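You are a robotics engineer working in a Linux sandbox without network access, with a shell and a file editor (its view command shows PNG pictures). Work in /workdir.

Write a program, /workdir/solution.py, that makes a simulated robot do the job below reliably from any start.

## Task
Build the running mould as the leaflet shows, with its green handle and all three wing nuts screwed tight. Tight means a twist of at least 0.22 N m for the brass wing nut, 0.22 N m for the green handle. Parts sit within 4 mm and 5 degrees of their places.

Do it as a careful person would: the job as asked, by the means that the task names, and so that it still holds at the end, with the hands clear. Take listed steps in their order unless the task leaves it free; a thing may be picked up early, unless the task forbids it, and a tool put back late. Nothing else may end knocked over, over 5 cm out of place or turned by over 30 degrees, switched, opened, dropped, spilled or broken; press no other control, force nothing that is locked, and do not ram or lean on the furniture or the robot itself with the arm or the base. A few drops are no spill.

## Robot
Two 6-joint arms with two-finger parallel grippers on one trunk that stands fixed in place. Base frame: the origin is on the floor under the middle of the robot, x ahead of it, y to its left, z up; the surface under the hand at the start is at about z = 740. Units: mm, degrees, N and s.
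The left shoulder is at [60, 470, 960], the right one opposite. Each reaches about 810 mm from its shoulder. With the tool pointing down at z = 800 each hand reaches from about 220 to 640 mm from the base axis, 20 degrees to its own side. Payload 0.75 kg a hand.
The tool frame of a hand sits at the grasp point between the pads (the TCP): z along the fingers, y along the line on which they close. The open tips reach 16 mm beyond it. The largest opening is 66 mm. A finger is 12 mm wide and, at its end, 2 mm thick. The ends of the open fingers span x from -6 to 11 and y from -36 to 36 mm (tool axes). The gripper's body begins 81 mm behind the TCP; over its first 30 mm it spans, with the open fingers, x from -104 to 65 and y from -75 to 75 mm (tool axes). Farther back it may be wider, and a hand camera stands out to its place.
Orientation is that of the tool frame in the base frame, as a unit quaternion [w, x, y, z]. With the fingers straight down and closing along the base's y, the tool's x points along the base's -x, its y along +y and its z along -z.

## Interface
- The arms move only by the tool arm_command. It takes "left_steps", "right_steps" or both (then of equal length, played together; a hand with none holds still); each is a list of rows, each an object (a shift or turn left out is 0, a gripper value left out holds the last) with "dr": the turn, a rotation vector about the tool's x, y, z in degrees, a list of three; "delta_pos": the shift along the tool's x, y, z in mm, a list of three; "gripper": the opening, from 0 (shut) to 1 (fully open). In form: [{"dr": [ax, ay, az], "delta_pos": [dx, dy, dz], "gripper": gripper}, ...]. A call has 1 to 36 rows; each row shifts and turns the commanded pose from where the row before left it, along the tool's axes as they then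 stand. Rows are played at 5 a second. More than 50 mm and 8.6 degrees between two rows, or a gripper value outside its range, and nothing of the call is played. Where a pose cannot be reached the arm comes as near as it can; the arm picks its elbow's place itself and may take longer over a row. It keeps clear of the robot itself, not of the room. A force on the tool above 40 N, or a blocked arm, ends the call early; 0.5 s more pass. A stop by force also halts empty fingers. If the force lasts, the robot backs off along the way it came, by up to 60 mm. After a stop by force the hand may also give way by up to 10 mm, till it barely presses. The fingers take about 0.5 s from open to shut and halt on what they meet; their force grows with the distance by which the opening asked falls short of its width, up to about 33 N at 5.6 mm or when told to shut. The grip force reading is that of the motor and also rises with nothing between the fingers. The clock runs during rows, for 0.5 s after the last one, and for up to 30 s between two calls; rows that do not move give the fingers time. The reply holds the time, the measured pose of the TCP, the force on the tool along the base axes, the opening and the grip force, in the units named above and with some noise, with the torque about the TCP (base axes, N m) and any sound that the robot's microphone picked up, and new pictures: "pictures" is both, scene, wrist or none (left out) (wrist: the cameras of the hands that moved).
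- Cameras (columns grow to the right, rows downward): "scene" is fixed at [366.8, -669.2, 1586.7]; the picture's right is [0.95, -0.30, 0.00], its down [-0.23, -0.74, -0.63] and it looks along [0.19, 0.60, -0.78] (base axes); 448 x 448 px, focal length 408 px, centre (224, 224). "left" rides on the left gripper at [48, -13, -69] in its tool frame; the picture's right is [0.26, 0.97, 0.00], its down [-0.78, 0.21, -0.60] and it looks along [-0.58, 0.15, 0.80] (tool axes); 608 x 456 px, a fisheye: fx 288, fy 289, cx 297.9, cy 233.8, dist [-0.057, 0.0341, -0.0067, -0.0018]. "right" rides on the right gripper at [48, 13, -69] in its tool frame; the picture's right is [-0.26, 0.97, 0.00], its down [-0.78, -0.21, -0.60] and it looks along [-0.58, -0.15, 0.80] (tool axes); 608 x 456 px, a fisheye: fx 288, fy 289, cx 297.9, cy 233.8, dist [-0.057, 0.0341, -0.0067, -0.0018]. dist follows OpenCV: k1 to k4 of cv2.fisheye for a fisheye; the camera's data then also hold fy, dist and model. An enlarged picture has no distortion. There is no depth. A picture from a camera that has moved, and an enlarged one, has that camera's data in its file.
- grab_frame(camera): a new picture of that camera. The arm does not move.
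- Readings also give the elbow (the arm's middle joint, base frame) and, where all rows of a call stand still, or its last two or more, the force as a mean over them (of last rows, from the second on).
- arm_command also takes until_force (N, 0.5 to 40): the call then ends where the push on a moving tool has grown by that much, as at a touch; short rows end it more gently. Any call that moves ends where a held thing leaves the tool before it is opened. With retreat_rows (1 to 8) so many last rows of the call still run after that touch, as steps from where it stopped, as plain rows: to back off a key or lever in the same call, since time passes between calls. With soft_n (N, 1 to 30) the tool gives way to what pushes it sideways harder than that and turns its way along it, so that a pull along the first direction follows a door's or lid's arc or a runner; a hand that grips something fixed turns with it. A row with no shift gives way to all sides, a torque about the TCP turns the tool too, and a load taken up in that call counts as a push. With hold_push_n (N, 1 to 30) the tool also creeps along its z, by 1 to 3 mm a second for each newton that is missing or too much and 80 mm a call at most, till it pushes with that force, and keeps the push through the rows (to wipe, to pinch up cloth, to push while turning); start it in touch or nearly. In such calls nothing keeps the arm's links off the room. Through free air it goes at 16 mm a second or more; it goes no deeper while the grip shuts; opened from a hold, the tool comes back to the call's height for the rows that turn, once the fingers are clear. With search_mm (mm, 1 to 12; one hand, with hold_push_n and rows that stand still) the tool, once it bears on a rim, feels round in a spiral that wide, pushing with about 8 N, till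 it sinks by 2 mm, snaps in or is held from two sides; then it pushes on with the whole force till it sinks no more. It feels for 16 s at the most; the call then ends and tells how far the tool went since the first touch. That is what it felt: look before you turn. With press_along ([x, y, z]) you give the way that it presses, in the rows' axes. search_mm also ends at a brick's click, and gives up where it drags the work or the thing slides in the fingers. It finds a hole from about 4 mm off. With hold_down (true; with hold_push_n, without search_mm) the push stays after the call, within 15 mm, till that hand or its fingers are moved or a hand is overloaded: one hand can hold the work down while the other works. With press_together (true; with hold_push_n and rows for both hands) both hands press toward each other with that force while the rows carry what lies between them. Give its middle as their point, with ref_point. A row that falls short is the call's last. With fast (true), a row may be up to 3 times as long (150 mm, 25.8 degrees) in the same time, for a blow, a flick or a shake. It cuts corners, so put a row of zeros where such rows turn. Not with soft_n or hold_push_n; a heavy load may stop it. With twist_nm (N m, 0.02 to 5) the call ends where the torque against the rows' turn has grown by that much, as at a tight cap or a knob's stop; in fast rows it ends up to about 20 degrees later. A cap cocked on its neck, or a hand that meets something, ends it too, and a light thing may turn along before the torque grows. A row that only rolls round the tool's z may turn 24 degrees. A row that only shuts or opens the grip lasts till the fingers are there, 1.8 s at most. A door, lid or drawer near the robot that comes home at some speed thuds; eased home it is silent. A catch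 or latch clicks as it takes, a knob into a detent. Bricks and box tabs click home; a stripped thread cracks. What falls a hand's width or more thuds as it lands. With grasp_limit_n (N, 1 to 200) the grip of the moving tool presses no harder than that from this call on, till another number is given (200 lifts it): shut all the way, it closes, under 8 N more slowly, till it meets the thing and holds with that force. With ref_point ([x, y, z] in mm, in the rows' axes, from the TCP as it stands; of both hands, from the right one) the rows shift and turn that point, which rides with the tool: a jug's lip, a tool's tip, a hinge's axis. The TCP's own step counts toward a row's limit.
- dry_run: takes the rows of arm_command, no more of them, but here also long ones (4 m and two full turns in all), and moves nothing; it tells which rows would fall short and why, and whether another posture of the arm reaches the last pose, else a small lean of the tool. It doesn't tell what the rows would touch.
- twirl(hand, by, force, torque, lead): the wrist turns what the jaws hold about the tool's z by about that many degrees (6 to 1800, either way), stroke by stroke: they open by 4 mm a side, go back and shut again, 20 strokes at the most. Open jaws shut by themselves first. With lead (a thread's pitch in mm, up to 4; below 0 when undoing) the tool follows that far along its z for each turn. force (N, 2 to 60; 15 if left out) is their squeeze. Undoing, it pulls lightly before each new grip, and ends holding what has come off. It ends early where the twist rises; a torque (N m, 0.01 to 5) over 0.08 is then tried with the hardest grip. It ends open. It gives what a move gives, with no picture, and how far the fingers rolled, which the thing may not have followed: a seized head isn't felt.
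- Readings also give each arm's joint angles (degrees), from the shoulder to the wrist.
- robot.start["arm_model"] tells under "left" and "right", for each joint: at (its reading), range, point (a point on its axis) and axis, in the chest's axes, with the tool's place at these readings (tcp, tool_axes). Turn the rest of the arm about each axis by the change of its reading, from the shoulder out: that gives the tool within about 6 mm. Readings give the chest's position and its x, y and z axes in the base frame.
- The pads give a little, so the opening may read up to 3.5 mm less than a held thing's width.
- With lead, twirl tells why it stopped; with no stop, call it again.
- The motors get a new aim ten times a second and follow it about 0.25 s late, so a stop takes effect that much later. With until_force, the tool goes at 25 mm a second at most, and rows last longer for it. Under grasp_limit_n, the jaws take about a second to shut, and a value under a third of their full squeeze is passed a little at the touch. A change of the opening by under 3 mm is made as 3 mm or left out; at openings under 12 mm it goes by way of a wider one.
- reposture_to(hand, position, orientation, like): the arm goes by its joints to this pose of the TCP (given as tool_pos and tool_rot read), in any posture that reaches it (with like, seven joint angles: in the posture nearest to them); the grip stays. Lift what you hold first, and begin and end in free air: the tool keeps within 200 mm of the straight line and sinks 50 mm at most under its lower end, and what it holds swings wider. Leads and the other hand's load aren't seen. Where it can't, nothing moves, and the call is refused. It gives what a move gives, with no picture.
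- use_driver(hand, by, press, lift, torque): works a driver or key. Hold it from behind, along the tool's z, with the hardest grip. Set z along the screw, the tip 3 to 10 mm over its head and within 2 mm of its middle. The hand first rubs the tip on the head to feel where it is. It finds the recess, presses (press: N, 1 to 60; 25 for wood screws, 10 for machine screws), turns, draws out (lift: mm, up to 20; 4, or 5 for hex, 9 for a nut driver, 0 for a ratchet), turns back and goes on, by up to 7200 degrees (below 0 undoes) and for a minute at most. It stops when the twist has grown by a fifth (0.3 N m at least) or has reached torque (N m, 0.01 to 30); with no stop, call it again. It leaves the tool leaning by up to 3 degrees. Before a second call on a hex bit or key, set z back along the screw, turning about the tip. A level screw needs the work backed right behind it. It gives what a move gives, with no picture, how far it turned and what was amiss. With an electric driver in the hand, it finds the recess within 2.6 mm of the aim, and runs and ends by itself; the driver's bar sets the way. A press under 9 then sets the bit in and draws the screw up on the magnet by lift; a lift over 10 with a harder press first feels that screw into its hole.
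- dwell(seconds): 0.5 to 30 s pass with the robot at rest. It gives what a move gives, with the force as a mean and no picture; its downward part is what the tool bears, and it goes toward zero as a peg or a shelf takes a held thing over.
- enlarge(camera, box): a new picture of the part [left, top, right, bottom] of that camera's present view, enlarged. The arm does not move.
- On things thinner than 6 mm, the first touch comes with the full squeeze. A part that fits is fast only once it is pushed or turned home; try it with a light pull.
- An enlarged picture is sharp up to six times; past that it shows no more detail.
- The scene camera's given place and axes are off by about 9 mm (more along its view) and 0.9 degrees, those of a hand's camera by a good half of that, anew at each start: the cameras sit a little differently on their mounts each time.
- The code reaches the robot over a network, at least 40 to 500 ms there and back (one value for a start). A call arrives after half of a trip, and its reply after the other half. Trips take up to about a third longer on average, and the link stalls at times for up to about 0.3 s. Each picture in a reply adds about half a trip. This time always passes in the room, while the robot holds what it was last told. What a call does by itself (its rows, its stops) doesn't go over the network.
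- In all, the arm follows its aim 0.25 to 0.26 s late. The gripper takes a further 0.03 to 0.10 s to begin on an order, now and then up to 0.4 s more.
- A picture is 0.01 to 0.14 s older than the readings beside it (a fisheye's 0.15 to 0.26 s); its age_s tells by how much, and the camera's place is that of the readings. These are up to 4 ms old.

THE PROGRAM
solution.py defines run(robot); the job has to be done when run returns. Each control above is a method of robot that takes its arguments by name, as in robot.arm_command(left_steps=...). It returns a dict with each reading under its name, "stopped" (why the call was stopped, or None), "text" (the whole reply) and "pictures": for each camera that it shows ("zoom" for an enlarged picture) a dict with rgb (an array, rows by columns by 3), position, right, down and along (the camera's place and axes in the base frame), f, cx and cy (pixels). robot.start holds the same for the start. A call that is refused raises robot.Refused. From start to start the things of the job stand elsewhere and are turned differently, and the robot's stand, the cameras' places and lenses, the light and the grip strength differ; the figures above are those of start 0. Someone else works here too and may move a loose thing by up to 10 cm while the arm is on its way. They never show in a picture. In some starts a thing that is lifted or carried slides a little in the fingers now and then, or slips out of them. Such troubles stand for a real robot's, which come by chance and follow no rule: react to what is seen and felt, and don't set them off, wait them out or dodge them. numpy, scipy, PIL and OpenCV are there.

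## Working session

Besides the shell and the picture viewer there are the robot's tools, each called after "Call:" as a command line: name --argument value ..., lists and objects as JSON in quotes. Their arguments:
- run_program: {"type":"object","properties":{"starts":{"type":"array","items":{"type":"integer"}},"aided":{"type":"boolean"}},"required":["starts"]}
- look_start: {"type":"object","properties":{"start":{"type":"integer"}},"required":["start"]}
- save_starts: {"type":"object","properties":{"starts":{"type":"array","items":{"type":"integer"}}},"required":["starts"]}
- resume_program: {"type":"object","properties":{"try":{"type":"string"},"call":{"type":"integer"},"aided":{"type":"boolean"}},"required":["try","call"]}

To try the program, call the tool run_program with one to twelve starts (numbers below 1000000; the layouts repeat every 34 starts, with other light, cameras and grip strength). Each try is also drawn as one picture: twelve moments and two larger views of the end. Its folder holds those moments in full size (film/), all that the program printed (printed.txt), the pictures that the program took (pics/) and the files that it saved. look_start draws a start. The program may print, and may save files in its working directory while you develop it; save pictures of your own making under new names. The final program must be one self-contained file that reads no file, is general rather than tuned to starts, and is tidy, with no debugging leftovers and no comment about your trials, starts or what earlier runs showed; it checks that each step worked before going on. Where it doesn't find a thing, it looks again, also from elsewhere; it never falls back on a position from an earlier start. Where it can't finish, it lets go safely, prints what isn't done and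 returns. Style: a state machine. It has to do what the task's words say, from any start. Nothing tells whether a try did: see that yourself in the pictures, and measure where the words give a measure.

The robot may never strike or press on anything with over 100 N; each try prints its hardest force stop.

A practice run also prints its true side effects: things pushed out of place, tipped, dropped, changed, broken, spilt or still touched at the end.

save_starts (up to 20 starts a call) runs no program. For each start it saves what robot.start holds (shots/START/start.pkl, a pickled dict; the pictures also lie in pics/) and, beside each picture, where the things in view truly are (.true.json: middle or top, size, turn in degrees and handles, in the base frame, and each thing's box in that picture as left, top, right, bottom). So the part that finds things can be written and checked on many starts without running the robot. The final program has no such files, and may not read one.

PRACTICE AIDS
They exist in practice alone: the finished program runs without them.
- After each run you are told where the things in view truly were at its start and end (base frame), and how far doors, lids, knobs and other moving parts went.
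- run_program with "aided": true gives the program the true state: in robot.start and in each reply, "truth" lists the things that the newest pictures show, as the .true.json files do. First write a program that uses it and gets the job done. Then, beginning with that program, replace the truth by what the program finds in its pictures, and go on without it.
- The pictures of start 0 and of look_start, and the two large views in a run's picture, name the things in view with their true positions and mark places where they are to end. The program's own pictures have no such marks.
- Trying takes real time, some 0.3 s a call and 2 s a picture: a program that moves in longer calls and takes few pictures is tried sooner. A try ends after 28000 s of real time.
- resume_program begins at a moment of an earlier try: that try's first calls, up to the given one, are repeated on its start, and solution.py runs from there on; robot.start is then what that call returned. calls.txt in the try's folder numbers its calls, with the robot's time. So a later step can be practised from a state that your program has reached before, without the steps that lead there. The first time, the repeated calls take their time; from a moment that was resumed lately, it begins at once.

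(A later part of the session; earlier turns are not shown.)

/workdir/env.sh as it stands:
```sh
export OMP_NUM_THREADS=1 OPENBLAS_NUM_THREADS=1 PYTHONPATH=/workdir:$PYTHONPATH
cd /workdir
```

```bash
. /workdir/env.sh; cd /workdir; cat src/p7*.py
```

```text
# ---------------------------------------------------------------- grasps and the order of moves

class Grasp:
    """The tool's pose in a part's frame. Only a final grasp can put the part in its place.

    On the bench, the line on which the fingers close may rise by the slant at the most.
    """

    def __init__(self, contact, approach, closing, depth, width, final, cost, slant=0.75):
        self.T = frame(approach, closing, contact) @ pose(None, [-PAD_X, 0, depth - TIP])
        self.width, self.final, self.cost, self.slant = width, final, cost, slant
        self.opening = min(width + 17, OPEN)

    def at(self, T):
        grasp = copy.copy(self)
        grasp.T = T
        return grasp


def fan(contact, approach, closing, depth, width, tilts, final=False, cost=0.0, slant=0.75):
    """Grasps at one place, tilted about the line on which the fingers close, either way round."""
    return [Grasp(contact, rmat(tilt * closing) @ approach, way * closing, depth, width, final, cost + abs(tilt) / 200, slant)
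            for tilt in tilts for way in (1, -1)]


def on_axis(height, depth, width):
    """Grasps from above with the part's axis on that of the wrist."""
    return [Grasp([0, way * PAD_X, height], -Z, way * X, depth, width, True, 0) for way in (1, -1)]


TILTS = (0, -15, 15, -30, 30, -45, 45, -57, 57)
GRASPS = dict(
    slipper=fan([4, 0, 10], -Z, Y, 5, 50, TILTS, True) + fan([19, 0, 29], -Z, Y, 7, 44, TILTS, True, 0.2),
    stock=fan([0, 10, 58], -Z, X, 12, 18, TILTS[:5], True) + fan([0, 55, 58], -Z, X, 12, 18, TILTS)
    + [g for side in (-X, X) for g in fan([0, 83, 52.5], side, Z, 5, 35, (0, -30, 30), cost=0.5)],
    brace=fan([0, 0, 8], -Z, Y, 4.5, 24, TILTS[:5], True) + fan([0, 0, 8.5], -Z, Y, 4, 24, TILTS[5:], True)
    + [g for x in (-55, 55) for g in fan([x, 0, 8], -Z, Y, 4.2, 24, (0, -25, 25, -45, 45), cost=0.7)]
    + [g for side in (-Y, Y) for g in fan([30, 0, 5.8], side, Z, 7, 11.6, (0, -30, 30), cost=0.5)],
    nut=on_axis(15, 9, 41)
    + [g for depth, tilts, cost in ((3.6, (45, 135), 0), (4.5, (65, 90, 115), 0), (3, (35, 145), 0.3))
       for g in fan([0, 0, 14.6], -Z, X, depth, 41, np.outer(tilts, (-1, 1)).ravel(), cost=cost, slant=0.15)]
    + fan([0, 1, 5], -Y, Z, 3, 11, TILTS[:5], cost=1)
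    + [g for side in (-1, 1) for g in fan([13.5 * side, 0, 10.5], -Y, unit([side, 0, -1]), 4, 10, (38 * side, 48 * side), cost=1.5)],
    handle=on_axis(32, 9, 36) + fan([0, 0, 32], -Z, X, 8, 36, (-22, 22, -38, 38, -52, 52, -77, 77, -105, 105, -125, 125))
    + fan([0, 0, 22], -Y, Z, 5, 44, TILTS, cost=0.7)
    + [g for side in (-1, 1) for g in fan([0, 0, 32], -Y, unit([side, 0, 0.5]), 6, 39, (-35 * side, -42 * side, 42 * side, 55 * side), cost=1.5)],
    template=[g for y in (60, 82, 104) for g in fan([0, y, 64], -Z, X, 6, 23, TILTS, True, abs(y - 82) / 100)]
    + [g for y, z in ((63, 50.8), (82, 52), (101, 50.8)) for g in fan([10.5, y, z], -X, Z, 7.5, 41, (0, -20, 20, -40, 40))]
    + [g for y in (55, 82, 109) for g in fan([-10.5, y, 64], X, Z, 9, 16, (0, -20, 20, -40, 40), cost=abs(y - 82) / 100)]
    + [g for y in (60, 104) for g in fan([0, y, 62], Z, X, 5, 23, (0, -20, 20, -40, 40))])


@functools.cache
def crowding(name, grasp):
    """A cost for how near the part comes to the hand's camera."""
    room = SHAPES[name].distance(apply(grasp.T, [[48, 0, -69]]))[0]
    return 3 * ramp(room, 65, 20) ** 2 if room > 15 else np.inf


def dislike(rig, body, grasp):
    """What speaks against a grasp wherever the part lies."""
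    return grasp.cost + crowding(body.name, grasp) + 2 * rig.failures[body, grasp]


def way_in(T):
    """The direction in which open fingers come down on a part without touching it."""
    return unit(T[..., :3, 1] * T[..., 2:3, 1] - Z)


def backed(T, by, aloft=False):
    """The tool so far back on its way to a part that lies on the bench or is held aloft."""
    return shifted(T, -by * np.where(np.asarray(aloft)[..., None], T[..., :3, 2], way_in(T)))


RISE = 45.0
COMFORT = np.array([30, 9, 30, 50, 30, 45])


def leeway(q):
    return np.minimum(q - LIMITS[:, 0], LIMITS[:, 1] - q)


def strain(arm, tools, aloft=False, fine=False):
    """How awkward it is for the arm to come down to these tool poses; inf where it cannot. Fine work needs a bent elbow."""
    q, above = arm.postures(tools), arm.postures(backed(tools, RISE, aloft))
    cost = (ramp(leeway(q), COMFORT, 0) ** 2).sum(-1) + (np.abs(q - above).max(-1) / 40) ** 2 + (q[..., 3] / 170) ** 2
    cost = cost + fine * (np.maximum(65 - q[..., 2], 0) / 18) ** 2
    return np.where(np.isfinite(cost) & (leeway(q) > 1.5).all(-1), cost, np.inf)


def grasp_strain(arm, grasp, poses, aloft=False, fine=False):
    """The strain of a grasp on a part at these poses; inf where the fingers would meet the bench."""
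    tools, cost = poses @ grasp.T, np.full(len(poses), np.inf)
    aloft, fine = np.broadcast_arrays(aloft, fine, cost)[:2]
    heights = (tools[:, 2, :3] @ hand_shape(round(grasp.opening)).corners.T).min(1) + tools[:, 2, 3] - BENCH
    usable = (heights > 0.3) & (aloft | (np.abs(tools[:, 2, 1]) < grasp.slant))
    cost[usable] = strain(arm, tools[usable], aloft[usable], fine[usable])
    return cost


def tightness(arm, T, opening, bodies, ghosts=(), aloft=False, part=None):
    """A cost for how near the hand comes to things on its way to a pose; inf if it is too near, or meets the part it is after."""
    least = FAR
    for back in (0, 20, RISE):
        tool = backed(T, back, aloft)
        q, hand = arm.postures(tool), arm.hand(tool, opening)
        if np.isnan(q).any() or part and separation(hand, part) < 1.5:
            return np.inf
        least = min(least, room(arm, q, [hand], bodies) - back / 10,
                    *(min(separation(hand, ghost), limb_gap(arm.limbs(q), ghost)) - 18 for ghost in ghosts))
    return 2 * ramp(least, 10, 1) ** 2 if least > 1 else np.inf


def aliases(body):
    """The poses that a part has as well; a round part's x axis is made level."""
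    if body.name != 'handle':
        return np.array([body.T, body.T @ pose(rx(180), [0, 0, 11.6])][:2 if body.name == 'brace' else 1])
    axis = body.T[:3, 2]
    if abs(axis[2]) > 0.9:
        return np.array([body.T @ pose(rz(yaw)) for yaw in range(0, 180, 15)])
    return frame(axis, Z, body.T[:3, 3])[None]


def picking_cost(rig, body, others):
    """The cost of the easiest grasp on a part as it lies among others."""
    poses, best = aliases(body), np.inf
    options = [(cost + dislike(rig, body, grasp), arm, T, grasp) for arm in rig.arms for grasp in GRASPS[body.name]
               for cost, T in zip(grasp_strain(arm, grasp, poses), poses)]
    for cost, arm, T, grasp in sorted(options, key=lambda option: option[0]):
        if cost < best:
            best = min(best, cost + tightness(arm, T @ grasp.T, grasp.opening, others, part=body.at(T)))
    return best


GRID = 5.0
GRID_SIZE = ((WORK_AREA[1] - WORK_AREA[0]) / GRID).astype(int) + 40


def cells(points):
    return np.clip(np.rint((points[..., :2] - WORK_AREA[0]) / GRID).astype(np.int32) + 20, 0, GRID_SIZE - 1)


def look_up(table):
    return lambda points: table[tuple(np.moveaxis(cells(points), -1, 0))]


def heights(solids):
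    """A map of the bench with the tops of these convex solids."""
    table = np.zeros(GRID_SIZE, np.float32)
    for corners in sorted(solids, key=lambda corners: corners[:, 2].max()):
        cv2.fillConvexPoly(table, cv2.convexHull(cells(corners)[:, ::-1].copy()), corners[:, 2].max())
    return table


def skyline(bodies, ghosts):
    """A function of places on the bench: how high a hand has to stay there."""
    tables = [cv2.dilate(heights([apply(body.T, hull) for body in group for hull in body.shape.hulls]), disc(size)) + margin
              for group, size, margin in ((bodies, 3, 3), (ghosts, 9, 20))]
    return look_up(np.maximum(*tables))


def free_room(bench, bodies):
    """Functions of places on the bench: how far from its rim, and how far from these bodies."""
    masks = heights([bench.corners]) > 0, heights([apply(body.T, body.shape.corners) for body in bodies]) == 0
    return [look_up(GRID * np.minimum(cv2.distanceTransform(mask.astype(np.uint8), cv2.DIST_L2, 5), 100)) for mask in masks]


def spread(poses, points):
    """These points at each of these poses."""
    return points @ poses[:, :3, :3].transpose(0, 2, 1) + poses[:, None, :3, 3]


def lying_about(shape, turns, step):
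    """Poses all over the near part of the bench."""
    places = np.mgrid[220:640:step, -560:561:step, :1].reshape(3, -1).T
    return np.vstack([shifted(np.repeat(resting(shape, R, np.zeros(2))[None], len(places), 0), places) for R in turns])


STABLE = dict(slipper=[np.eye(3)], stock=[np.eye(3)], brace=[np.eye(3)], nut=[np.eye(3)],
              handle=[np.eye(3), rx(77)], template=[ry(90), ry(-69)])


def set_downs(rig, body, lies):
    """Poses in which a part may be put down in one of these lies, and a cost for the lack of room there."""
    poses = lying_about(body.shape, [rz(yaw) @ R for R in lies for yaw in range(0, 360, 30)], 40)
    rim, things = free_room(rig.bench, rig.others(body) + rig.reserved + [TRUNK])
    points = spread(poses, probes(body.name)[1][:30])
    rim, things = rim(points).min(1), things(points).min(1)
    cost = 1.5 * ramp(things, 100, 10) ** 2 + ramp(rim, 50, 10) ** 2 + norm(poses[:, :2, 3] - body.centre[:2]) / 700
    return poses[(rim > 15) & (things > 15)], cost[(rim > 15) & (things > 15)]


@functools.cache
def meeting_poses(name):
    """Poses in the air between the arms, where one hand may take a part from the other."""
    turns = Rotation.random(900, rng=0).as_matrix()
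    places = np.random.default_rng(0).uniform([300, -50, BENCH + 170], [460, 50, BENCH + 240], (len(turns), 3))
    return np.array([pose(R, p - R @ SHAPES[name].centre) for R, p in zip(turns, places)])


@functools.cache
def clash(giving, taking):
    """A cost for how close two hands come with these grasps on one part."""
    if not taking.final:
        return np.inf
    giver, taker = (Body('', hand_shape(round(g.opening)), g.T) for g in (giving, taking))
    least = min(separation(giver.at(shifted(giver.T, -a * giver.T[:3, 2])), taker.at(shifted(taker.T, -b * taker.T[:3, 2])))
                for a, b in ((0, 0), (20, 0), (0, 20)))
    return 2 * ramp(least, 25, 6) ** 2 if least > 6 else np.inf


START, GOAL, DOWN, AIR = range(4)
OVERHEAD = dict(slipper=45 * Z, stock=86 * Z, template=90 * Z + 40 * X, brace=56 * Z, nut=35 * Z, handle=35 * Z)
PASSING = dict(template=2, brace=2, stock=2, nut=6)
DEAD_END = 20.0
Step = collections.namedtuple('Step', 'arm kind T grasp')


class Plan:
    """The cheapest chain of grasps, set-downs and handovers that takes a part to one of its goals.

    Each step is an arm with a grasp on the part at a pose. Collisions are checked only along the
    cheapest chain, and then the search is repeated, till a chain holds. Ghosts are what will stand
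    on the bench when the part is needed, and some parts will be gone by then. A plan that puts the
    part aside is carried out before that, and ends at its first set-down.
    """

    def __init__(self, rig, body, goals, goal_costs=0.0, ghosts=(), aside=False, gone=()):
        self.rig, self.body, self.ghosts, self.aside, self.gone = rig, body, ghosts, aside, gone
        self.holder = next((k for k, arm in enumerate(rig.arms) if arm.load is body), None)
        self.grasps = GRASPS[body.name] + [arm.grasp for arm in rig.arms if arm.load is body]
        downs, down_costs = set_downs(rig, body, STABLE[body.name])
        groups = [aliases(body), np.array(goals), downs,
                  meeting_poses(body.name)[:None if body.name in PASSING else 0]]
        self.poses, self.kind = np.vstack(groups), np.repeat(range(4), [len(group) for group in groups])
        self.extra = np.zeros(len(self.poses))
        self.extra[self.kind == GOAL], self.extra[self.kind == DOWN] = goal_costs, down_costs
        self.cost = np.empty((2, len(self.poses), len(self.grasps)), np.float32)
        goal, overhead = self.kind == GOAL, groups[GOAL] @ pose(None, OVERHEAD[body.name])
        for (k, arm), (index, grasp) in itertools.product(enumerate(rig.arms), enumerate(self.grasps)):
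            cost = grasp_strain(arm, grasp, self.poses, self.kind == AIR, goal & (body.name != 'slipper'))
            cost[goal] += np.where(grasp.final & (leeway(arm.postures(overhead @ grasp.T)) > 3).all(1), 0, np.inf)
            self.cost[k, :, index] = cost + (dislike(rig, body, grasp) if grasp in GRASPS[body.name] else 0)
        self.prune()
        self.checked = set()
        self.total, self.steps = self.search()

    def prune(self):
        """Rules out the set-downs at which the hand would plainly be among other things."""
        roof = skyline(self.rig.others(self.body, *self.gone) + [TRUNK], self.ghosts)
        for index, grasp in enumerate(self.grasps):
            nodes = np.flatnonzero((self.kind == DOWN) & np.isfinite(self.cost[..., index]).any(0))
            points = spread(self.poses[nodes] @ grasp.T, hand_shape(round(grasp.opening)).skin[::20])
            self.cost[:, nodes[(points[..., 2] < roof(points)).any(1)], index] = np.inf

    def cheapest(self):
        """The cheapest chain as far as is known: its cost, and the arm, pose and grasp of each step, as numbers."""
        count, cost = len(GRASPS[self.body.name]), self.cost
        ends, air = np.flatnonzero((self.kind == GOAL) | (self.kind == DOWN)), np.flatnonzero(self.kind == AIR)
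        passing = np.full((2, len(self.grasps), count), np.inf)
        for (k, given), taken in itertools.product(np.argwhere(np.isfinite(cost[:, air]).any(1)), range(count)):
            passing[k, given, taken] = PASSING[self.body.name] + clash(self.grasps[given], self.grasps[taken])
            if np.isfinite(passing[k, given, taken]):
                passing[k, given, taken] += (cost[k, air, given] + cost[1 - k, air, taken]).min()
        lying = np.where(self.kind == GOAL, self.extra, np.inf)
        for last in [False] * 3 + [True]:
            if last and self.aside:
                lying = np.where(self.kind == DOWN, np.minimum(lying, self.extra + DEAD_END), np.inf)
            putting = (cost[:, ends] + lying[ends, None]).min(1)
            once = np.minimum(putting, (passing + putting[::-1, None, :count]).min(2))
            holding = np.minimum(putting, (passing + once[::-1, None, :count]).min(2))
            taking = self.extra + 2 + (cost + holding[:, None])[..., :count].min((0, 2))
            lying = np.where(self.kind == START if last else self.kind != GOAL, taking, lying)

        def take(node):
            k, index = np.unravel_index((cost[:, node] + holding)[:, :count].argmin(), (2, count))
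            return k, node, index

        if self.holder is None:
            chain = [take(lying[self.kind == START].argmin())]
            total = lying[chain[0][1]]
        else:
            chain, total = [(self.holder, 0, count)], holding[self.holder, count]
        while np.isfinite(total) and len(chain) < 12:
            k, _, index = chain[-1]
            if holding[k, index] < putting[k, index]:
                taken = (passing[k, index] + once[1 - k, :count]).argmin()
                node = air[(cost[k, air, index] + cost[1 - k, air, taken]).argmin()]
                chain += [(k, node, index), (1 - k, node, taken)]
                continue
            node = ends[(cost[k, ends, index] + lying[ends]).argmin()]
            chain.append((k, node, index))
            if self.kind[node] == GOAL or self.aside:
                return total, chain[self.holder is not None:]
            chain.append(take(node))
        return np.inf, []

    def tightness(self, k, node, index):
        grasp, kind = self.grasps[index], self.kind[node]
        if self.ghosts and kind == GOAL:
            return 0.0
        return tightness(self.rig.arms[k], self.poses[node] @ grasp.T, grasp.opening, self.rig.others(self.body, *self.gone),
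                         self.ghosts if kind == DOWN or not self.aside else (), kind == AIR,
                         self.body.at(self.poses[node]) if grasp in GRASPS[self.body.name] else None)

    def search(self):
        """The cost and the steps of the cheapest chain that holds; no steps if there is none."""
        for _ in range(150):
            (total, chain), before = self.cheapest(), self.cost.copy()
            first = self.holder is None and not self.checked
            starts = [tuple(step) for step in np.argwhere(np.isfinite(self.cost[:, self.kind == START]))] if first else []
            for step in set(chain + starts) - self.checked:
                self.cost[step] += self.tightness(*step)
                self.checked.add(step)
            for given, taken in zip(chain, chain[1:]):
                if self.kind[given[1]] == AIR == self.kind[taken[1]] and not self.can_meet(given, taken):
                    self.cost[:, given[1]] = np.inf
            if all(self.cost[step] < before[step] + 0.1 for step in chain):
                return total, [Step(self.rig.arms[k], self.kind[node], self.poses[node], self.grasps[index]) for k, node, index in chain]
        return np.inf, []

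    def can_meet(self, *steps):
        (giver, p), (taker, q) = ((self.rig.arms[k], self.rig.arms[k].postures(self.poses[node] @ self.grasps[index].T))
                                  for k, node, index in steps)
        return min(norm(giver.limbs(p)[:, None] - taker.limbs(q)).min() - 2 * LIMB, limb_gap(giver.limbs(p), taker.hand(taker.tool(q))),
                   limb_gap(taker.limbs(q), giver.hand(giver.tool(p)))) > 30


def touches(spots, tilts):
    """Tool poses, leaning at random between these tilts, in which shut fingertips touch one of the spots from above."""
    random = np.random.default_rng(0)
    while True:
        T = pose(rz(random.uniform(0, 360)) @ ry(180 - random.uniform(*tilts)) @ rz(random.uniform(0, 360))) @ pose(None, [-PAD_X, 0, -TIP])
        corners = hand_shape(0).corners
        yield shifted(T, spots[random.integers(len(spots))] - apply(T, corners[corners[:, 2] == TIP])[:, 2].min() * Z)


FACES = dict(slipper=[[-60, 0, 17.6], [60, 0, 17.6]], stock=[[-9, 55, 50], [9, 55, 50]], brace=[[0, 0, 0], [0, 0, 11.6], [0, 12, 6]],
             template=[[11.5, 83, 50], [9.5, 83, 43], [0, 75, 70], [0, 75, 72]], nut=[[0, 7, 4.6]])


def best_slide(rig, body):
    """The arm, the pose of its fingertips on a part, and the shift by which they slide it to where a hand can take it."""
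    if body.name not in FACES:
        return None
    others, shifts, shares = rig.others(body), [], np.linspace(0, 1, 7)
    apart = np.array([separation(body, other) for other in others])
    for by in np.vstack([circle(length, 16) for length in (50, 80, 120, 160)]):
        way = [body.at(shifted(body.T, share * by)) for share in shares[1:]]
        clear = all((np.array([separation(twin, other) for other in others]) > np.minimum(apart + 0.2 * share * norm(by) - 1, 18)).all()
                    for twin, share in zip(way, shares[1:]))
        if clear and rig.bench.distance(apply(way[-1].T, body.shape.corners) + Z).max() < -10:
            barred = ramp(min((separation(way[-1], ghost) for ghost in rig.reserved), default=FAR), FAR, 20)
            shifts.append((picking_cost(rig, way[-1], others) + 2 * barred + norm(by) / 150, by))
    spots = apply(body.T, FACES[body.name])
    tools = np.array(list(itertools.islice(touches(spots[spots[:, 2].argmax()][None], (0, 60)), 600)))
    for cost, by in sorted((shift for shift in shifts if np.isfinite(shift[0])), key=lambda shift: shift[0])[:8]:
        options = [(cost, arm, T) for arm in rig.arms
                   for cost, T in zip(sum(strain(arm, shifted(tools, share * by), fine=True) for share in (0, 0.5, 1)), tools)]
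        for cost, arm, T in sorted((option for option in options if np.isfinite(option[0])), key=lambda option: option[0])[:80]:
            if separation(arm.hand(shifted(T, 8 * Z), 0), body) > 3 and all(
                    tightness(arm, shifted(T, share * by), 0, others) < 0.5 for share in shares[::2]):
                return arm, T, by
    return None


# ---------------------------------------------------------------- where the parts belong

State = enum.Enum('State', 'SURVEY PREPARE SLIPPER STOCK TEMPLATE HANDLE LOW_BRACE HIGH_BRACE LOW_NUT HIGH_NUT STOCK_NUT '
                           'CHECK RECOVER GIVE_UP DONE')
Place = collections.namedtuple('Place', 'part stud seats')
Stud = collections.namedtuple('Stud', 'part top')
STUDS = dict(centre=Stud('slipper', [*CENTRE_STUD, 78.9]), low=Stud('slipper', [*LOW_STUD, 90.8]),
             high=Stud('slipper', [*HIGH_STUD, 102.8]), stock=Stud('stock', [*(STOCK_STUD - CENTRE_STUD), 102.7]))


def seats(spot, z, yaws=(0,)):
    return np.array([pose(rz(yaw), [*spot, z]) for yaw in yaws])


def brace_seats(post, stud, z):
    return seats((post + stud)[:2] / 2, z, azimuth(stud - post) + np.array([0, 180]))


ANY_WAY = range(0, 360, 30)
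PLACES = {
    State.SLIPPER: Place('slipper', None, seats((0, 0), 0)),
    State.STOCK: Place('stock', 'centre', seats(CENTRE_STUD, 0)),
    State.TEMPLATE: Place('template', 'centre', seats(CENTRE_STUD, 0)),
    State.HANDLE: Place('handle', 'centre', seats(CENTRE_STUD, 72, ANY_WAY)),
    State.LOW_BRACE: Place('brace', 'low', brace_seats(LOW_STUD, STOCK_STUD, 71.8)),
    State.HIGH_BRACE: Place('brace', 'high', brace_seats(HIGH_STUD, STOCK_STUD, 83.8)),
    State.LOW_NUT: Place('nut', 'low', seats(LOW_STUD, 83.6, ANY_WAY)),
    State.HIGH_NUT: Place('nut', 'high', seats(HIGH_STUD, 95.6, ANY_WAY)),
    State.STOCK_NUT: Place('nut', 'stock', seats(STOCK_STUD, 95.6, ANY_WAY))}
SCREWS = ('handle', 'nut')
ELBOW_ROOM = 24.0


def ghosts(site, before=None):
    """The mould as it will stand on a site before this step, or in the end."""
    return [Body(place.part, SHAPES[place.part], site @ place.seats[0])
            for state, place in PLACES.items() if before is None or state.value < before.value]


@functools.cache
def props(state):
    """Tool poses, in the slipper's frame, in which shut fingertips hold the mould down while a hand turns this screw."""
    mould = ghosts(np.eye(4), State(state.value + 1))
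    turning = Shape().lathe(0, 0, [(45, 0), (65, 75)]).lathe(0, 0, [(100, 85), (100, 400)]).done(20)
    mould.append(Body('', turning, shifted(mould[-1].T, 15 * Z * (state is State.HANDLE))))
    if state is State.HANDLE:
        spots = [[x, y, top] for x, top in ((-118.5, 71.8), (118.5, 83.8)) for y in (-11, 11)]
    else:
        spots = [[x, y, 17.6] for x in (-64, 64) for y in (-10, 10)] + [[0, -35, 70], [0, 75, 72]]
        spots += [apply(body.T, [x, 0, 11.6]) for body in mould if body.name == 'brace' for x in (-50, 0, 50)]

    def clear(T):
        hands = [Body('', hand_shape(0), backed(shifted(T, rise * Z), back, True)) for rise, back in ((6, 0), (12, 25), (12, RISE))]
        return all(separation(hand, body) > 5 and apply(hand.T, hand.shape.corners)[:, 2].min() > 15 for hand in hands for body in mould)

    return np.array(list(itertools.islice(filter(clear, touches(spots, (15, 58))), 300)))


def upright_strain(arm, places):
    """The strain of standing straight above these places with the wrist's roll in mid range."""
    outward = unit((places - arm.shoulder) * [1, 1, 0])
    tools = np.zeros((len(places), 4, 4))
    tools[:, :3], tools[:, 3, 3] = np.stack([-outward, np.cross(Z, outward), 0 * outward - Z, places], 2), 1
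    return strain(arm, tools, fine=True)


def screwing_strain(rig, sites, state, held):
    """How awkward it is on each site for one arm to turn a screw, and for the other to hold the mould if it is to be held."""
    screws, costs = spread(sites, PLACES[state].seats[:1, :3, 3] + (37 if state is State.HANDLE else 22) * Z)[:, 0], []
    for arm in rig.arms:
        costs.append(2 * upright_strain(arm, screws))
        able = np.isfinite(costs[-1])
        if held and able.any():
            costs[-1][able] += np.min([strain(rig.other(arm), sites[able] @ T, True) for T in props(state)[:150]], 0)
    return np.minimum(*costs)


def sites(rig, slipper):
    """Unlike poses for the slipper at which the arms can build the mould, and their rough costs; the best first."""
    poses = np.vstack([[slipper.T], lying_about(slipper.shape, [rz(yaw) for yaw in range(0, 360, 10)], 20)])
    cost = np.r_[0, 2 + norm(poses[1:, :2, 3] - slipper.T[:2, 3]) / 700]
    base = np.mgrid[-130:131:20, -25:26:50, :1].reshape(3, -1).T
    outline = np.vstack([base, np.mgrid[-9:10:18, -46:176:17, :1].reshape(3, -1).T])
    rim, fixtures = (f(spread(poses, outline)).min(1) for f in free_room(rig.bench, [b for b in rig.bodies if b.name not in GRASPS]))
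    cost = cost + np.where((rim > 10) & (fixtures > 35), 2 * ramp(rim, 35, 10) ** 2 + 3 * ramp(fixtures, 110, 35) ** 2, np.inf)
    poses, cost = poses[np.isfinite(cost)], cost[np.isfinite(cost)]
    for body in rig.others(slipper):
        if body.name in GRASPS:
            apart = free_room(rig.bench, [body])[1](spread(poses, base if body.name == 'stock' else outline)).min(1)
            cost = cost + np.where(apart < ELBOW_ROOM + GRID, 5 if body.name == 'template' else 3, 1.5 * ramp(apart, 90, ELBOW_ROOM) ** 2)
    screws = [state for state, place in PLACES.items() if place.part in SCREWS]
    bound = cost + sum(screwing_strain(rig, poses, state, False) for state in screws)
    best = np.argsort(bound)[:min(3000, np.isfinite(bound).sum())]
    poses, cost = poses[best], cost[best] + sum(screwing_strain(rig, poses[best], state, True) for state in screws)
    for name in ('stock', 'template', 'brace'):
        for place, body in zip([place for place in PLACES.values() if place.part == name], rig.named(name)):
            handed = name == 'template' and body.T[2, 2] < 0.8
            cost = cost + np.min([strain(arm, poses @ place.seats[0] @ grasp.T, fine=True) + dislike(rig, body, grasp)
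                                  + (2 + 2 * handed) * ((arm.side * body.T[1, 3] > 0) != handed)
                                  for arm in rig.arms for grasp in GRASPS[name] if grasp.final], 0)
    best = []
    for index in np.argsort(cost)[:np.isfinite(cost).sum()]:
        if len(best) < 12 and all((np.array(gap(poses[index], poses[other])) > (45, 25)).any() for other in best):
            best.append(index)
    return poses[best], cost[best]
```

```bash
. /workdir/env.sh; cd /workdir; cat src/p8*.py
```

```text
# ---------------------------------------------------------------- handling the parts

SEEN = 0.36
NEAR = 14.0
DRAG = 8.0


class Stuck(Setback):
    """No hand can get at a part."""

    def __init__(self, body):
        super().__init__(f'there is no free way to move the {body.name}')
        self.body = body


def levelled(T, z):
    return pose(rz(azimuth(T[:3, 0])), [T[0, 3], T[1, 3], z])


def best_fit(views, body, known, starts, loose, reaches=(8, 4, 2)):
    """Fits the body from each of these poses, leaves it at the best and returns its score."""
    twins = [body.at(T) for T in starts]
    scores = [refine(views, twin, known, reaches, loose) for twin in twins]
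    best = int(np.argmax(np.array(scores) + 0.01 * (np.arange(len(scores)) == 0)))
    body.T = twins[best].T
    return scores[best]


class Handler(Rig):
    """Looks for the parts, picks them up, passes them on and puts them down."""

    def glance(self, arm):
        """A picture from the arm at rest; it also tells how the load sits in the fingers."""
        self.play(arm, [arm.aim])
        view = self.view(arm)
        if arm.load:
            self.inspect(arm, view)
        return view

    def inspect(self, arm, view):
        body, tool = arm.load, arm.tool(view.q)
        if arm.width < 0.5 * arm.grasp.width:
            raise self.dropped(arm)
        loose, known = slack([3, 1, 3], [2, 6, 2], tool[:3, :3], tool[:3, 3] - body.centre), self.others(body)
        seeming, slides = shifted(arm.hold, arm.illusion), [pose(None, by * X) for by in (0, -3, 3)]
        score = best_fit([view], body, known, [tool @ slide @ seeming for slide in slides], loose)
        if score < 0.85 * arm.sureness:
            slides = [pose(ry(tip), x * X + z * Z) for tip, x, z in itertools.product((0, -9, 9), (0, -6, 6), (0, -4, 4))]
            score = best_fit([view], body, known, [body.T] + [tool @ slide @ seeming for slide in slides], loose)
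        trace(self, 'inspect', body.name, f'{score:.2f}', difference(inv(tool) @ body.T, seeming), arm.width, arm.illusion)
        arm.hold, arm.sureness = shifted(inv(tool) @ body.T, -arm.illusion), score
        arm.grasp, body.T = arm.grasp.at(inv(arm.hold)), tool @ arm.hold

    def confirm(self, view, body):
        """Fits a part that lies on the bench to a new picture."""
        before, known = body.T, self.others(body)
        score = best_fit([view], body, known, [before] + rolled(body), None)
        if score < 0.55:
            shifts = [shifted(before, by) for by in circle(4, 6)] + [shifted(before, by) for by in circle(9, 10)]
            score = best_fit([view], body, known, [body.T] + shifts, None)
        trace(self, 'confirm', body.name, f'{score:.2f}', difference(body.T, before))
        if score < SEEN:
            body.T = before
            raise Lost(body, 'is not where it was')

    def vantage(self, arm, body, distance, taken=()):
        """A posture from which the arm's camera sees a body well, and not as these views do."""
        cameras = []
        for bearing, height, roll in itertools.product(range(0, 360, 30), (45, 60, 80), range(0, 360, 30)):
            back = rz(bearing) @ ry(-height) @ X
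            if all(angle_between(back, view.centre - body.centre) > 30 for view in taken):
                cameras.append(frame(-back, rz(roll) @ X, body.centre + distance * back) @ pose(rx(-12)))
        cameras = np.array(cameras)
        tools = cameras @ inv(arm.eye())
        postures = arm.postures(tools)
        cost = strain(arm, tools) + np.nan_to_num(np.abs(postures - arm.q) @ [1, 1, 1, 0.5, 0.5, 0.3]) / 150
        points, found = apply(body.T, probes(body.name)[0][:40]), []
        for index in np.argsort(cost)[:min(40, np.isfinite(cost).sum())]:
            if self.clearance(arm, postures[index]) > 25:
                seen = View(arm.picture, cameras[index], [arm.hand(tools[index], whole=False)]).sees(points, self.others(body)).mean()
                found.append((cost[index] + 4 * (1 - seen), postures[index]))
        return min(found, key=lambda f: f[0], default=(np.inf, None))

    def look_round(self, body, count, distance):
        """Pictures of a body's place from several sides, taken by empty hands."""
        views = []
        for _ in range(count):
            options = [(*self.vantage(arm, body, distance, views), arm) for arm in self.arms if not arm.load]
            cost, goal, arm = min(options, key=lambda option: option[0], default=(np.inf, None, None))
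            if np.isfinite(cost):
                self.go(arm, goal)
                views.append(self.glance(arm))
        return views

    def review(self, views, bodies):
        """Fits these bodies to new views, and searches them for those that are not where they were; returns the missing."""
        doubts, missing = {}, []
        for body in bodies:
            twin, known = body.at(body.T), self.others(body)
            near = nearest_views(views, twin, known, 6) if body.base is None else []
            score = refine(near, twin, known) if near else 1.0
            body.T = twin.T if score > SEEN else body.T
            if score < 0.55:
                doubts[body] = score
        for body, score in list(doubts.items()):
            known = self.others(*doubts, *(other for other in self.bodies if other.base is body))
            found = find(views, body.name, LEAFLET_AREA if body.name == 'leaflet' else WORK_AREA, self.bench, known)
            trace(self, 'doubt', body.name, score, *[x for f in found for x in (f.score, difference(f.T, body.T))])
            if found and found[0].score > score:
                body.T = found[0].T
            elif score < SEEN:
                missing.append(body)
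            del doubts[body]
        return missing

    def park(self, arm):
        self.back_off(arm)
        self.go(arm, PARK)

    def reach(self, arm, T):
        """Takes the tool to a pose by a free way; the other arm makes room."""
        self.park(self.other(arm))
        self.go(arm, self.posture(arm, T))

    def place(self, arm, T, within=1.2, speed=60.0):
        self.line(arm, T, speed)
        return self.settle(arm, T, within, 3)

    def withdraw(self, arm, T):
        """Takes the tool straight away to a pose, or upwards as best it can."""
        if np.isfinite(arm.postures(T)).all():
            self.line(arm, T)
        else:
            self.follow(arm, [arm.raised(arm.q, RISE)], 0.2)

    def back_off(self, arm):
        """Takes a hand away from what it is near: a load upwards, empty fingers by the freest way."""
        def freedom(way):
            postures = arm.postures(np.array([shifted(arm.tool(), by * way) for by in (8, 20, 35)]))
            return sum(self.clearance(arm, q) if np.isfinite(q).all() else -FAR for q in postures)

        if arm.push:
            arm.push = 0.0
            self.line(arm, shifted(arm.tool(), 12 * Z), 20)
        for _ in range(3):
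            if self.clearance(arm, arm.q) < 15:
                way = Z if arm.load else max((Z, -way_in(arm.tool()), -arm.tool()[:3, 2]), key=freedom)
                self.withdraw(arm, shifted(arm.tool(), 35 * way))

    def lean(self, arm, force):
        """Bears down with this force on what the hand touches or grips."""
        way, aims = bool(force) * np.clip((self.posture(arm, shifted(arm.tool(), -8 * Z)) - arm.q) / 0.2, -1, 1), []
        for arm.push in np.linspace(arm.push, force, 5):
            aims.append(arm.aim_for(arm.q, way))
        self.play(arm, aims + aims[-1:])

    def press(self, arm, T, force):
        """Brings shut fingertips down on what they touch at T, and keeps them pressed on it."""
        self.place(arm, shifted(T, 10 * Z), 2.5)
        self.line(arm, shifted(T, -Z), 20)
        self.lean(arm, force)
        trace(self, 'pressing', difference(arm.tool(), T)[:3], angle_between(T[:3, 2], -Z))
        if arm.tool()[2, 3] < T[2, 3] - 4:
            raise Setback('the fingertips have missed what they were to press on')

    def take(self, arm, body, grasp):
        """Closes the fingers on a part that they stand round."""
        self.grip(arm, 0)
        if not -6 < arm.width - grasp.width < 4:
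            width = arm.width
            self.grip(arm, grasp.opening)
            raise Lost(body, f'was not gripped as meant: the fingers closed to {width:.0f} mm')
        seen, meant = inv(arm.tool()) @ body.T, inv(grasp.T)
        tip = rvec(seen[:3, :3] @ meant[:3, :3].T)[1]
        slide = apply(seen @ grasp.T, np.zeros(3)) * [1, 0, 1]
        arm.load, arm.hold, arm.sureness, arm.illusion = body, pose(ry(tip), slide) @ meant, 0.55, np.zeros(3)
        arm.grasp = grasp.at(inv(arm.hold))

    def gauge(self, arm):
        """Learns how far the camera misjudges a narrow load, while that still stands where it is known to be."""
        known = arm.hold
        self.glance(arm)
        arm.illusion = (arm.hold @ inv(known))[:3, 3] * [1, 0, 1]
        arm.hold = shifted(arm.hold, -arm.illusion)

    def pick(self, arm, body, grasp):
        """Lifts a part, unless a close look shows that it does not lie right for this grasp."""
        self.grip(arm, grasp.opening)
        for back, move in ((RISE, self.reach), (NEAR, self.place)):
            move(arm, backed(body.T @ grasp.T, back))
            self.confirm(self.glance(arm), body)
            if abs((body.T @ grasp.T)[2, 1]) > grasp.slant + 0.05 or lowest(arm.hand(body.T @ grasp.T, grasp.opening)) < -2:
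                return self.back_off(arm)
        self.failures[body, grasp] += 1
        self.line(arm, body.T @ grasp.T, 30)
        if self.settle(arm, body.T @ grasp.T, 0.8, 3) > 4:
            raise Lost(body, 'could not be reached: the fingers met something')
        self.take(arm, body, grasp)
        self.failures[body, grasp] -= 1
        if body.name == 'stock':
            self.gauge(arm)
        self.withdraw(arm, shifted(arm.tool(), RISE * Z))
        self.glance(arm)

    def let_go(self, arm, aloft=False):
        self.grip(arm, arm.grasp.opening)
        arm.load = None
        self.withdraw(arm, backed(arm.tool(), RISE, aloft))

    def put(self, arm, T):
        body = arm.load
        self.reach(arm, shifted(T, RISE * Z) @ inv(arm.hold))
        self.glance(arm)
        self.place(arm, shifted(T, 6 * Z) @ inv(arm.hold))
        self.line(arm, shifted(T, -Z) @ inv(arm.hold), 15)
        self.let_go(arm)
        body.T = T
        self.confirm(self.glance(arm), body)

    def unload(self, arm, anyhow):
        """Puts a load down where it can be taken again; if need be, lets go of it as it is held, just above the bench."""
        body = arm.load
        steps = Plan(self, body, [body.T], np.inf, aside=True).steps
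        if len(steps) == 1:
            return self.put(arm, steps[0].T)
        poses, costs = set_downs(self, body, [body.T[:3, :3]])
        tools = poses @ inv(arm.hold)
        tools = shifted(tools, max(0, 3 - lowest(arm.hand(tools[0], arm.grasp.opening))) * Z)
        for T in tools[np.argsort(costs + strain(arm, tools))[:300 * anyhow]]:
            if tightness(arm, T, arm.grasp.opening, self.others(body)) < 1:
                return self.put(arm, T @ arm.hold)

    def hand_over(self, giver, T, taker, grasp):
        body, views = giver.load, []
        self.reach(giver, T @ inv(giver.hold))
        self.glance(giver)
        self.grip(taker, grasp.opening)
        self.go(taker, self.posture(taker, backed(body.T @ grasp.T, RISE, True)))
        for back, slides in ((RISE, itertools.product((0, -6, 6), (0, -5, 5, -10, 10))), (NEAR, [(0, 0)])):
            self.place(taker, backed(body.T @ grasp.T, back, True))
            views.append(self.glance(taker))
            before, starts = body.T, [giver.tool() @ shifted(giver.hold, [x, 0, z]) for x, z in slides]
            score = best_fit(views, body, self.others(body), starts, slack(3, 4))
            trace(self, 'taker sees', score, difference(inv(giver.tool()) @ body.T, giver.hold))
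            giver.hold = inv(giver.tool()) @ (body.T if score > SEEN else before)
        self.failures[body, grasp] += 1
        self.place(taker, body.T @ grasp.T, 1.0, 30)
        self.take(taker, body, grasp)
        self.failures[body, grasp] -= 1
        self.let_go(giver, True)
        self.glance(taker)

    def slide(self, body):
        """Lays shut fingertips on a part that no grasp gets at, and slides it along the bench."""
        way = best_slide(self, body)
        if not way:
            raise Stuck(body)
        (arm, T, by), before = way, body.centre
        trace(self, 'slide', body.name, arm.name, by, angle_between(T[:3, 2], -Z))
        self.reach(arm, shifted(T, RISE * Z))
        self.confirm(self.glance(arm), body)
        self.grip(arm, 0)
        self.failures[body] += 1
        self.press(arm, shifted(T, body.centre - before), DRAG)
        self.line(arm, shifted(arm.tool(), by), 40)
        trace(self, 'slid', difference(arm.tool(), shifted(T, by))[:3])
        body.T = shifted(body.T, by)
        self.back_off(arm)
        self.grip(arm, OPEN)
        if self.review(self.look_round(body, 2, 200 + body.shape.radius), [body]) or (body.centre - before) @ unit(by) < 15:
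            raise Lost(body, 'has not slid as meant')

    def bring(self, body, goals, costs=0.0, ghosts=(), aside=False):
        """Moves a part till a hand holds it ready for the last step of its plan; returns that step."""
        for _ in range(10):
            steps = Plan(self, body, goals, costs, ghosts, aside).steps
            trace(self, body.name, show(steps))
            if not steps and any(arm.load is body for arm in self.arms):
                raise Stuck(body)
            if not steps:
                self.slide(body)
                continue
            step = steps[0]
            if len(steps) == 1:
                return step
            if step.kind == START:
                body.T = step.T
                self.pick(step.arm, body, step.grasp)
            elif step.kind == DOWN:
                self.put(step.arm, step.T)
            else:
                self.hand_over(step.arm, step.T, steps[1].arm, steps[1].grasp)
        raise Setback(f'the {body.name} does not get to its place')
```

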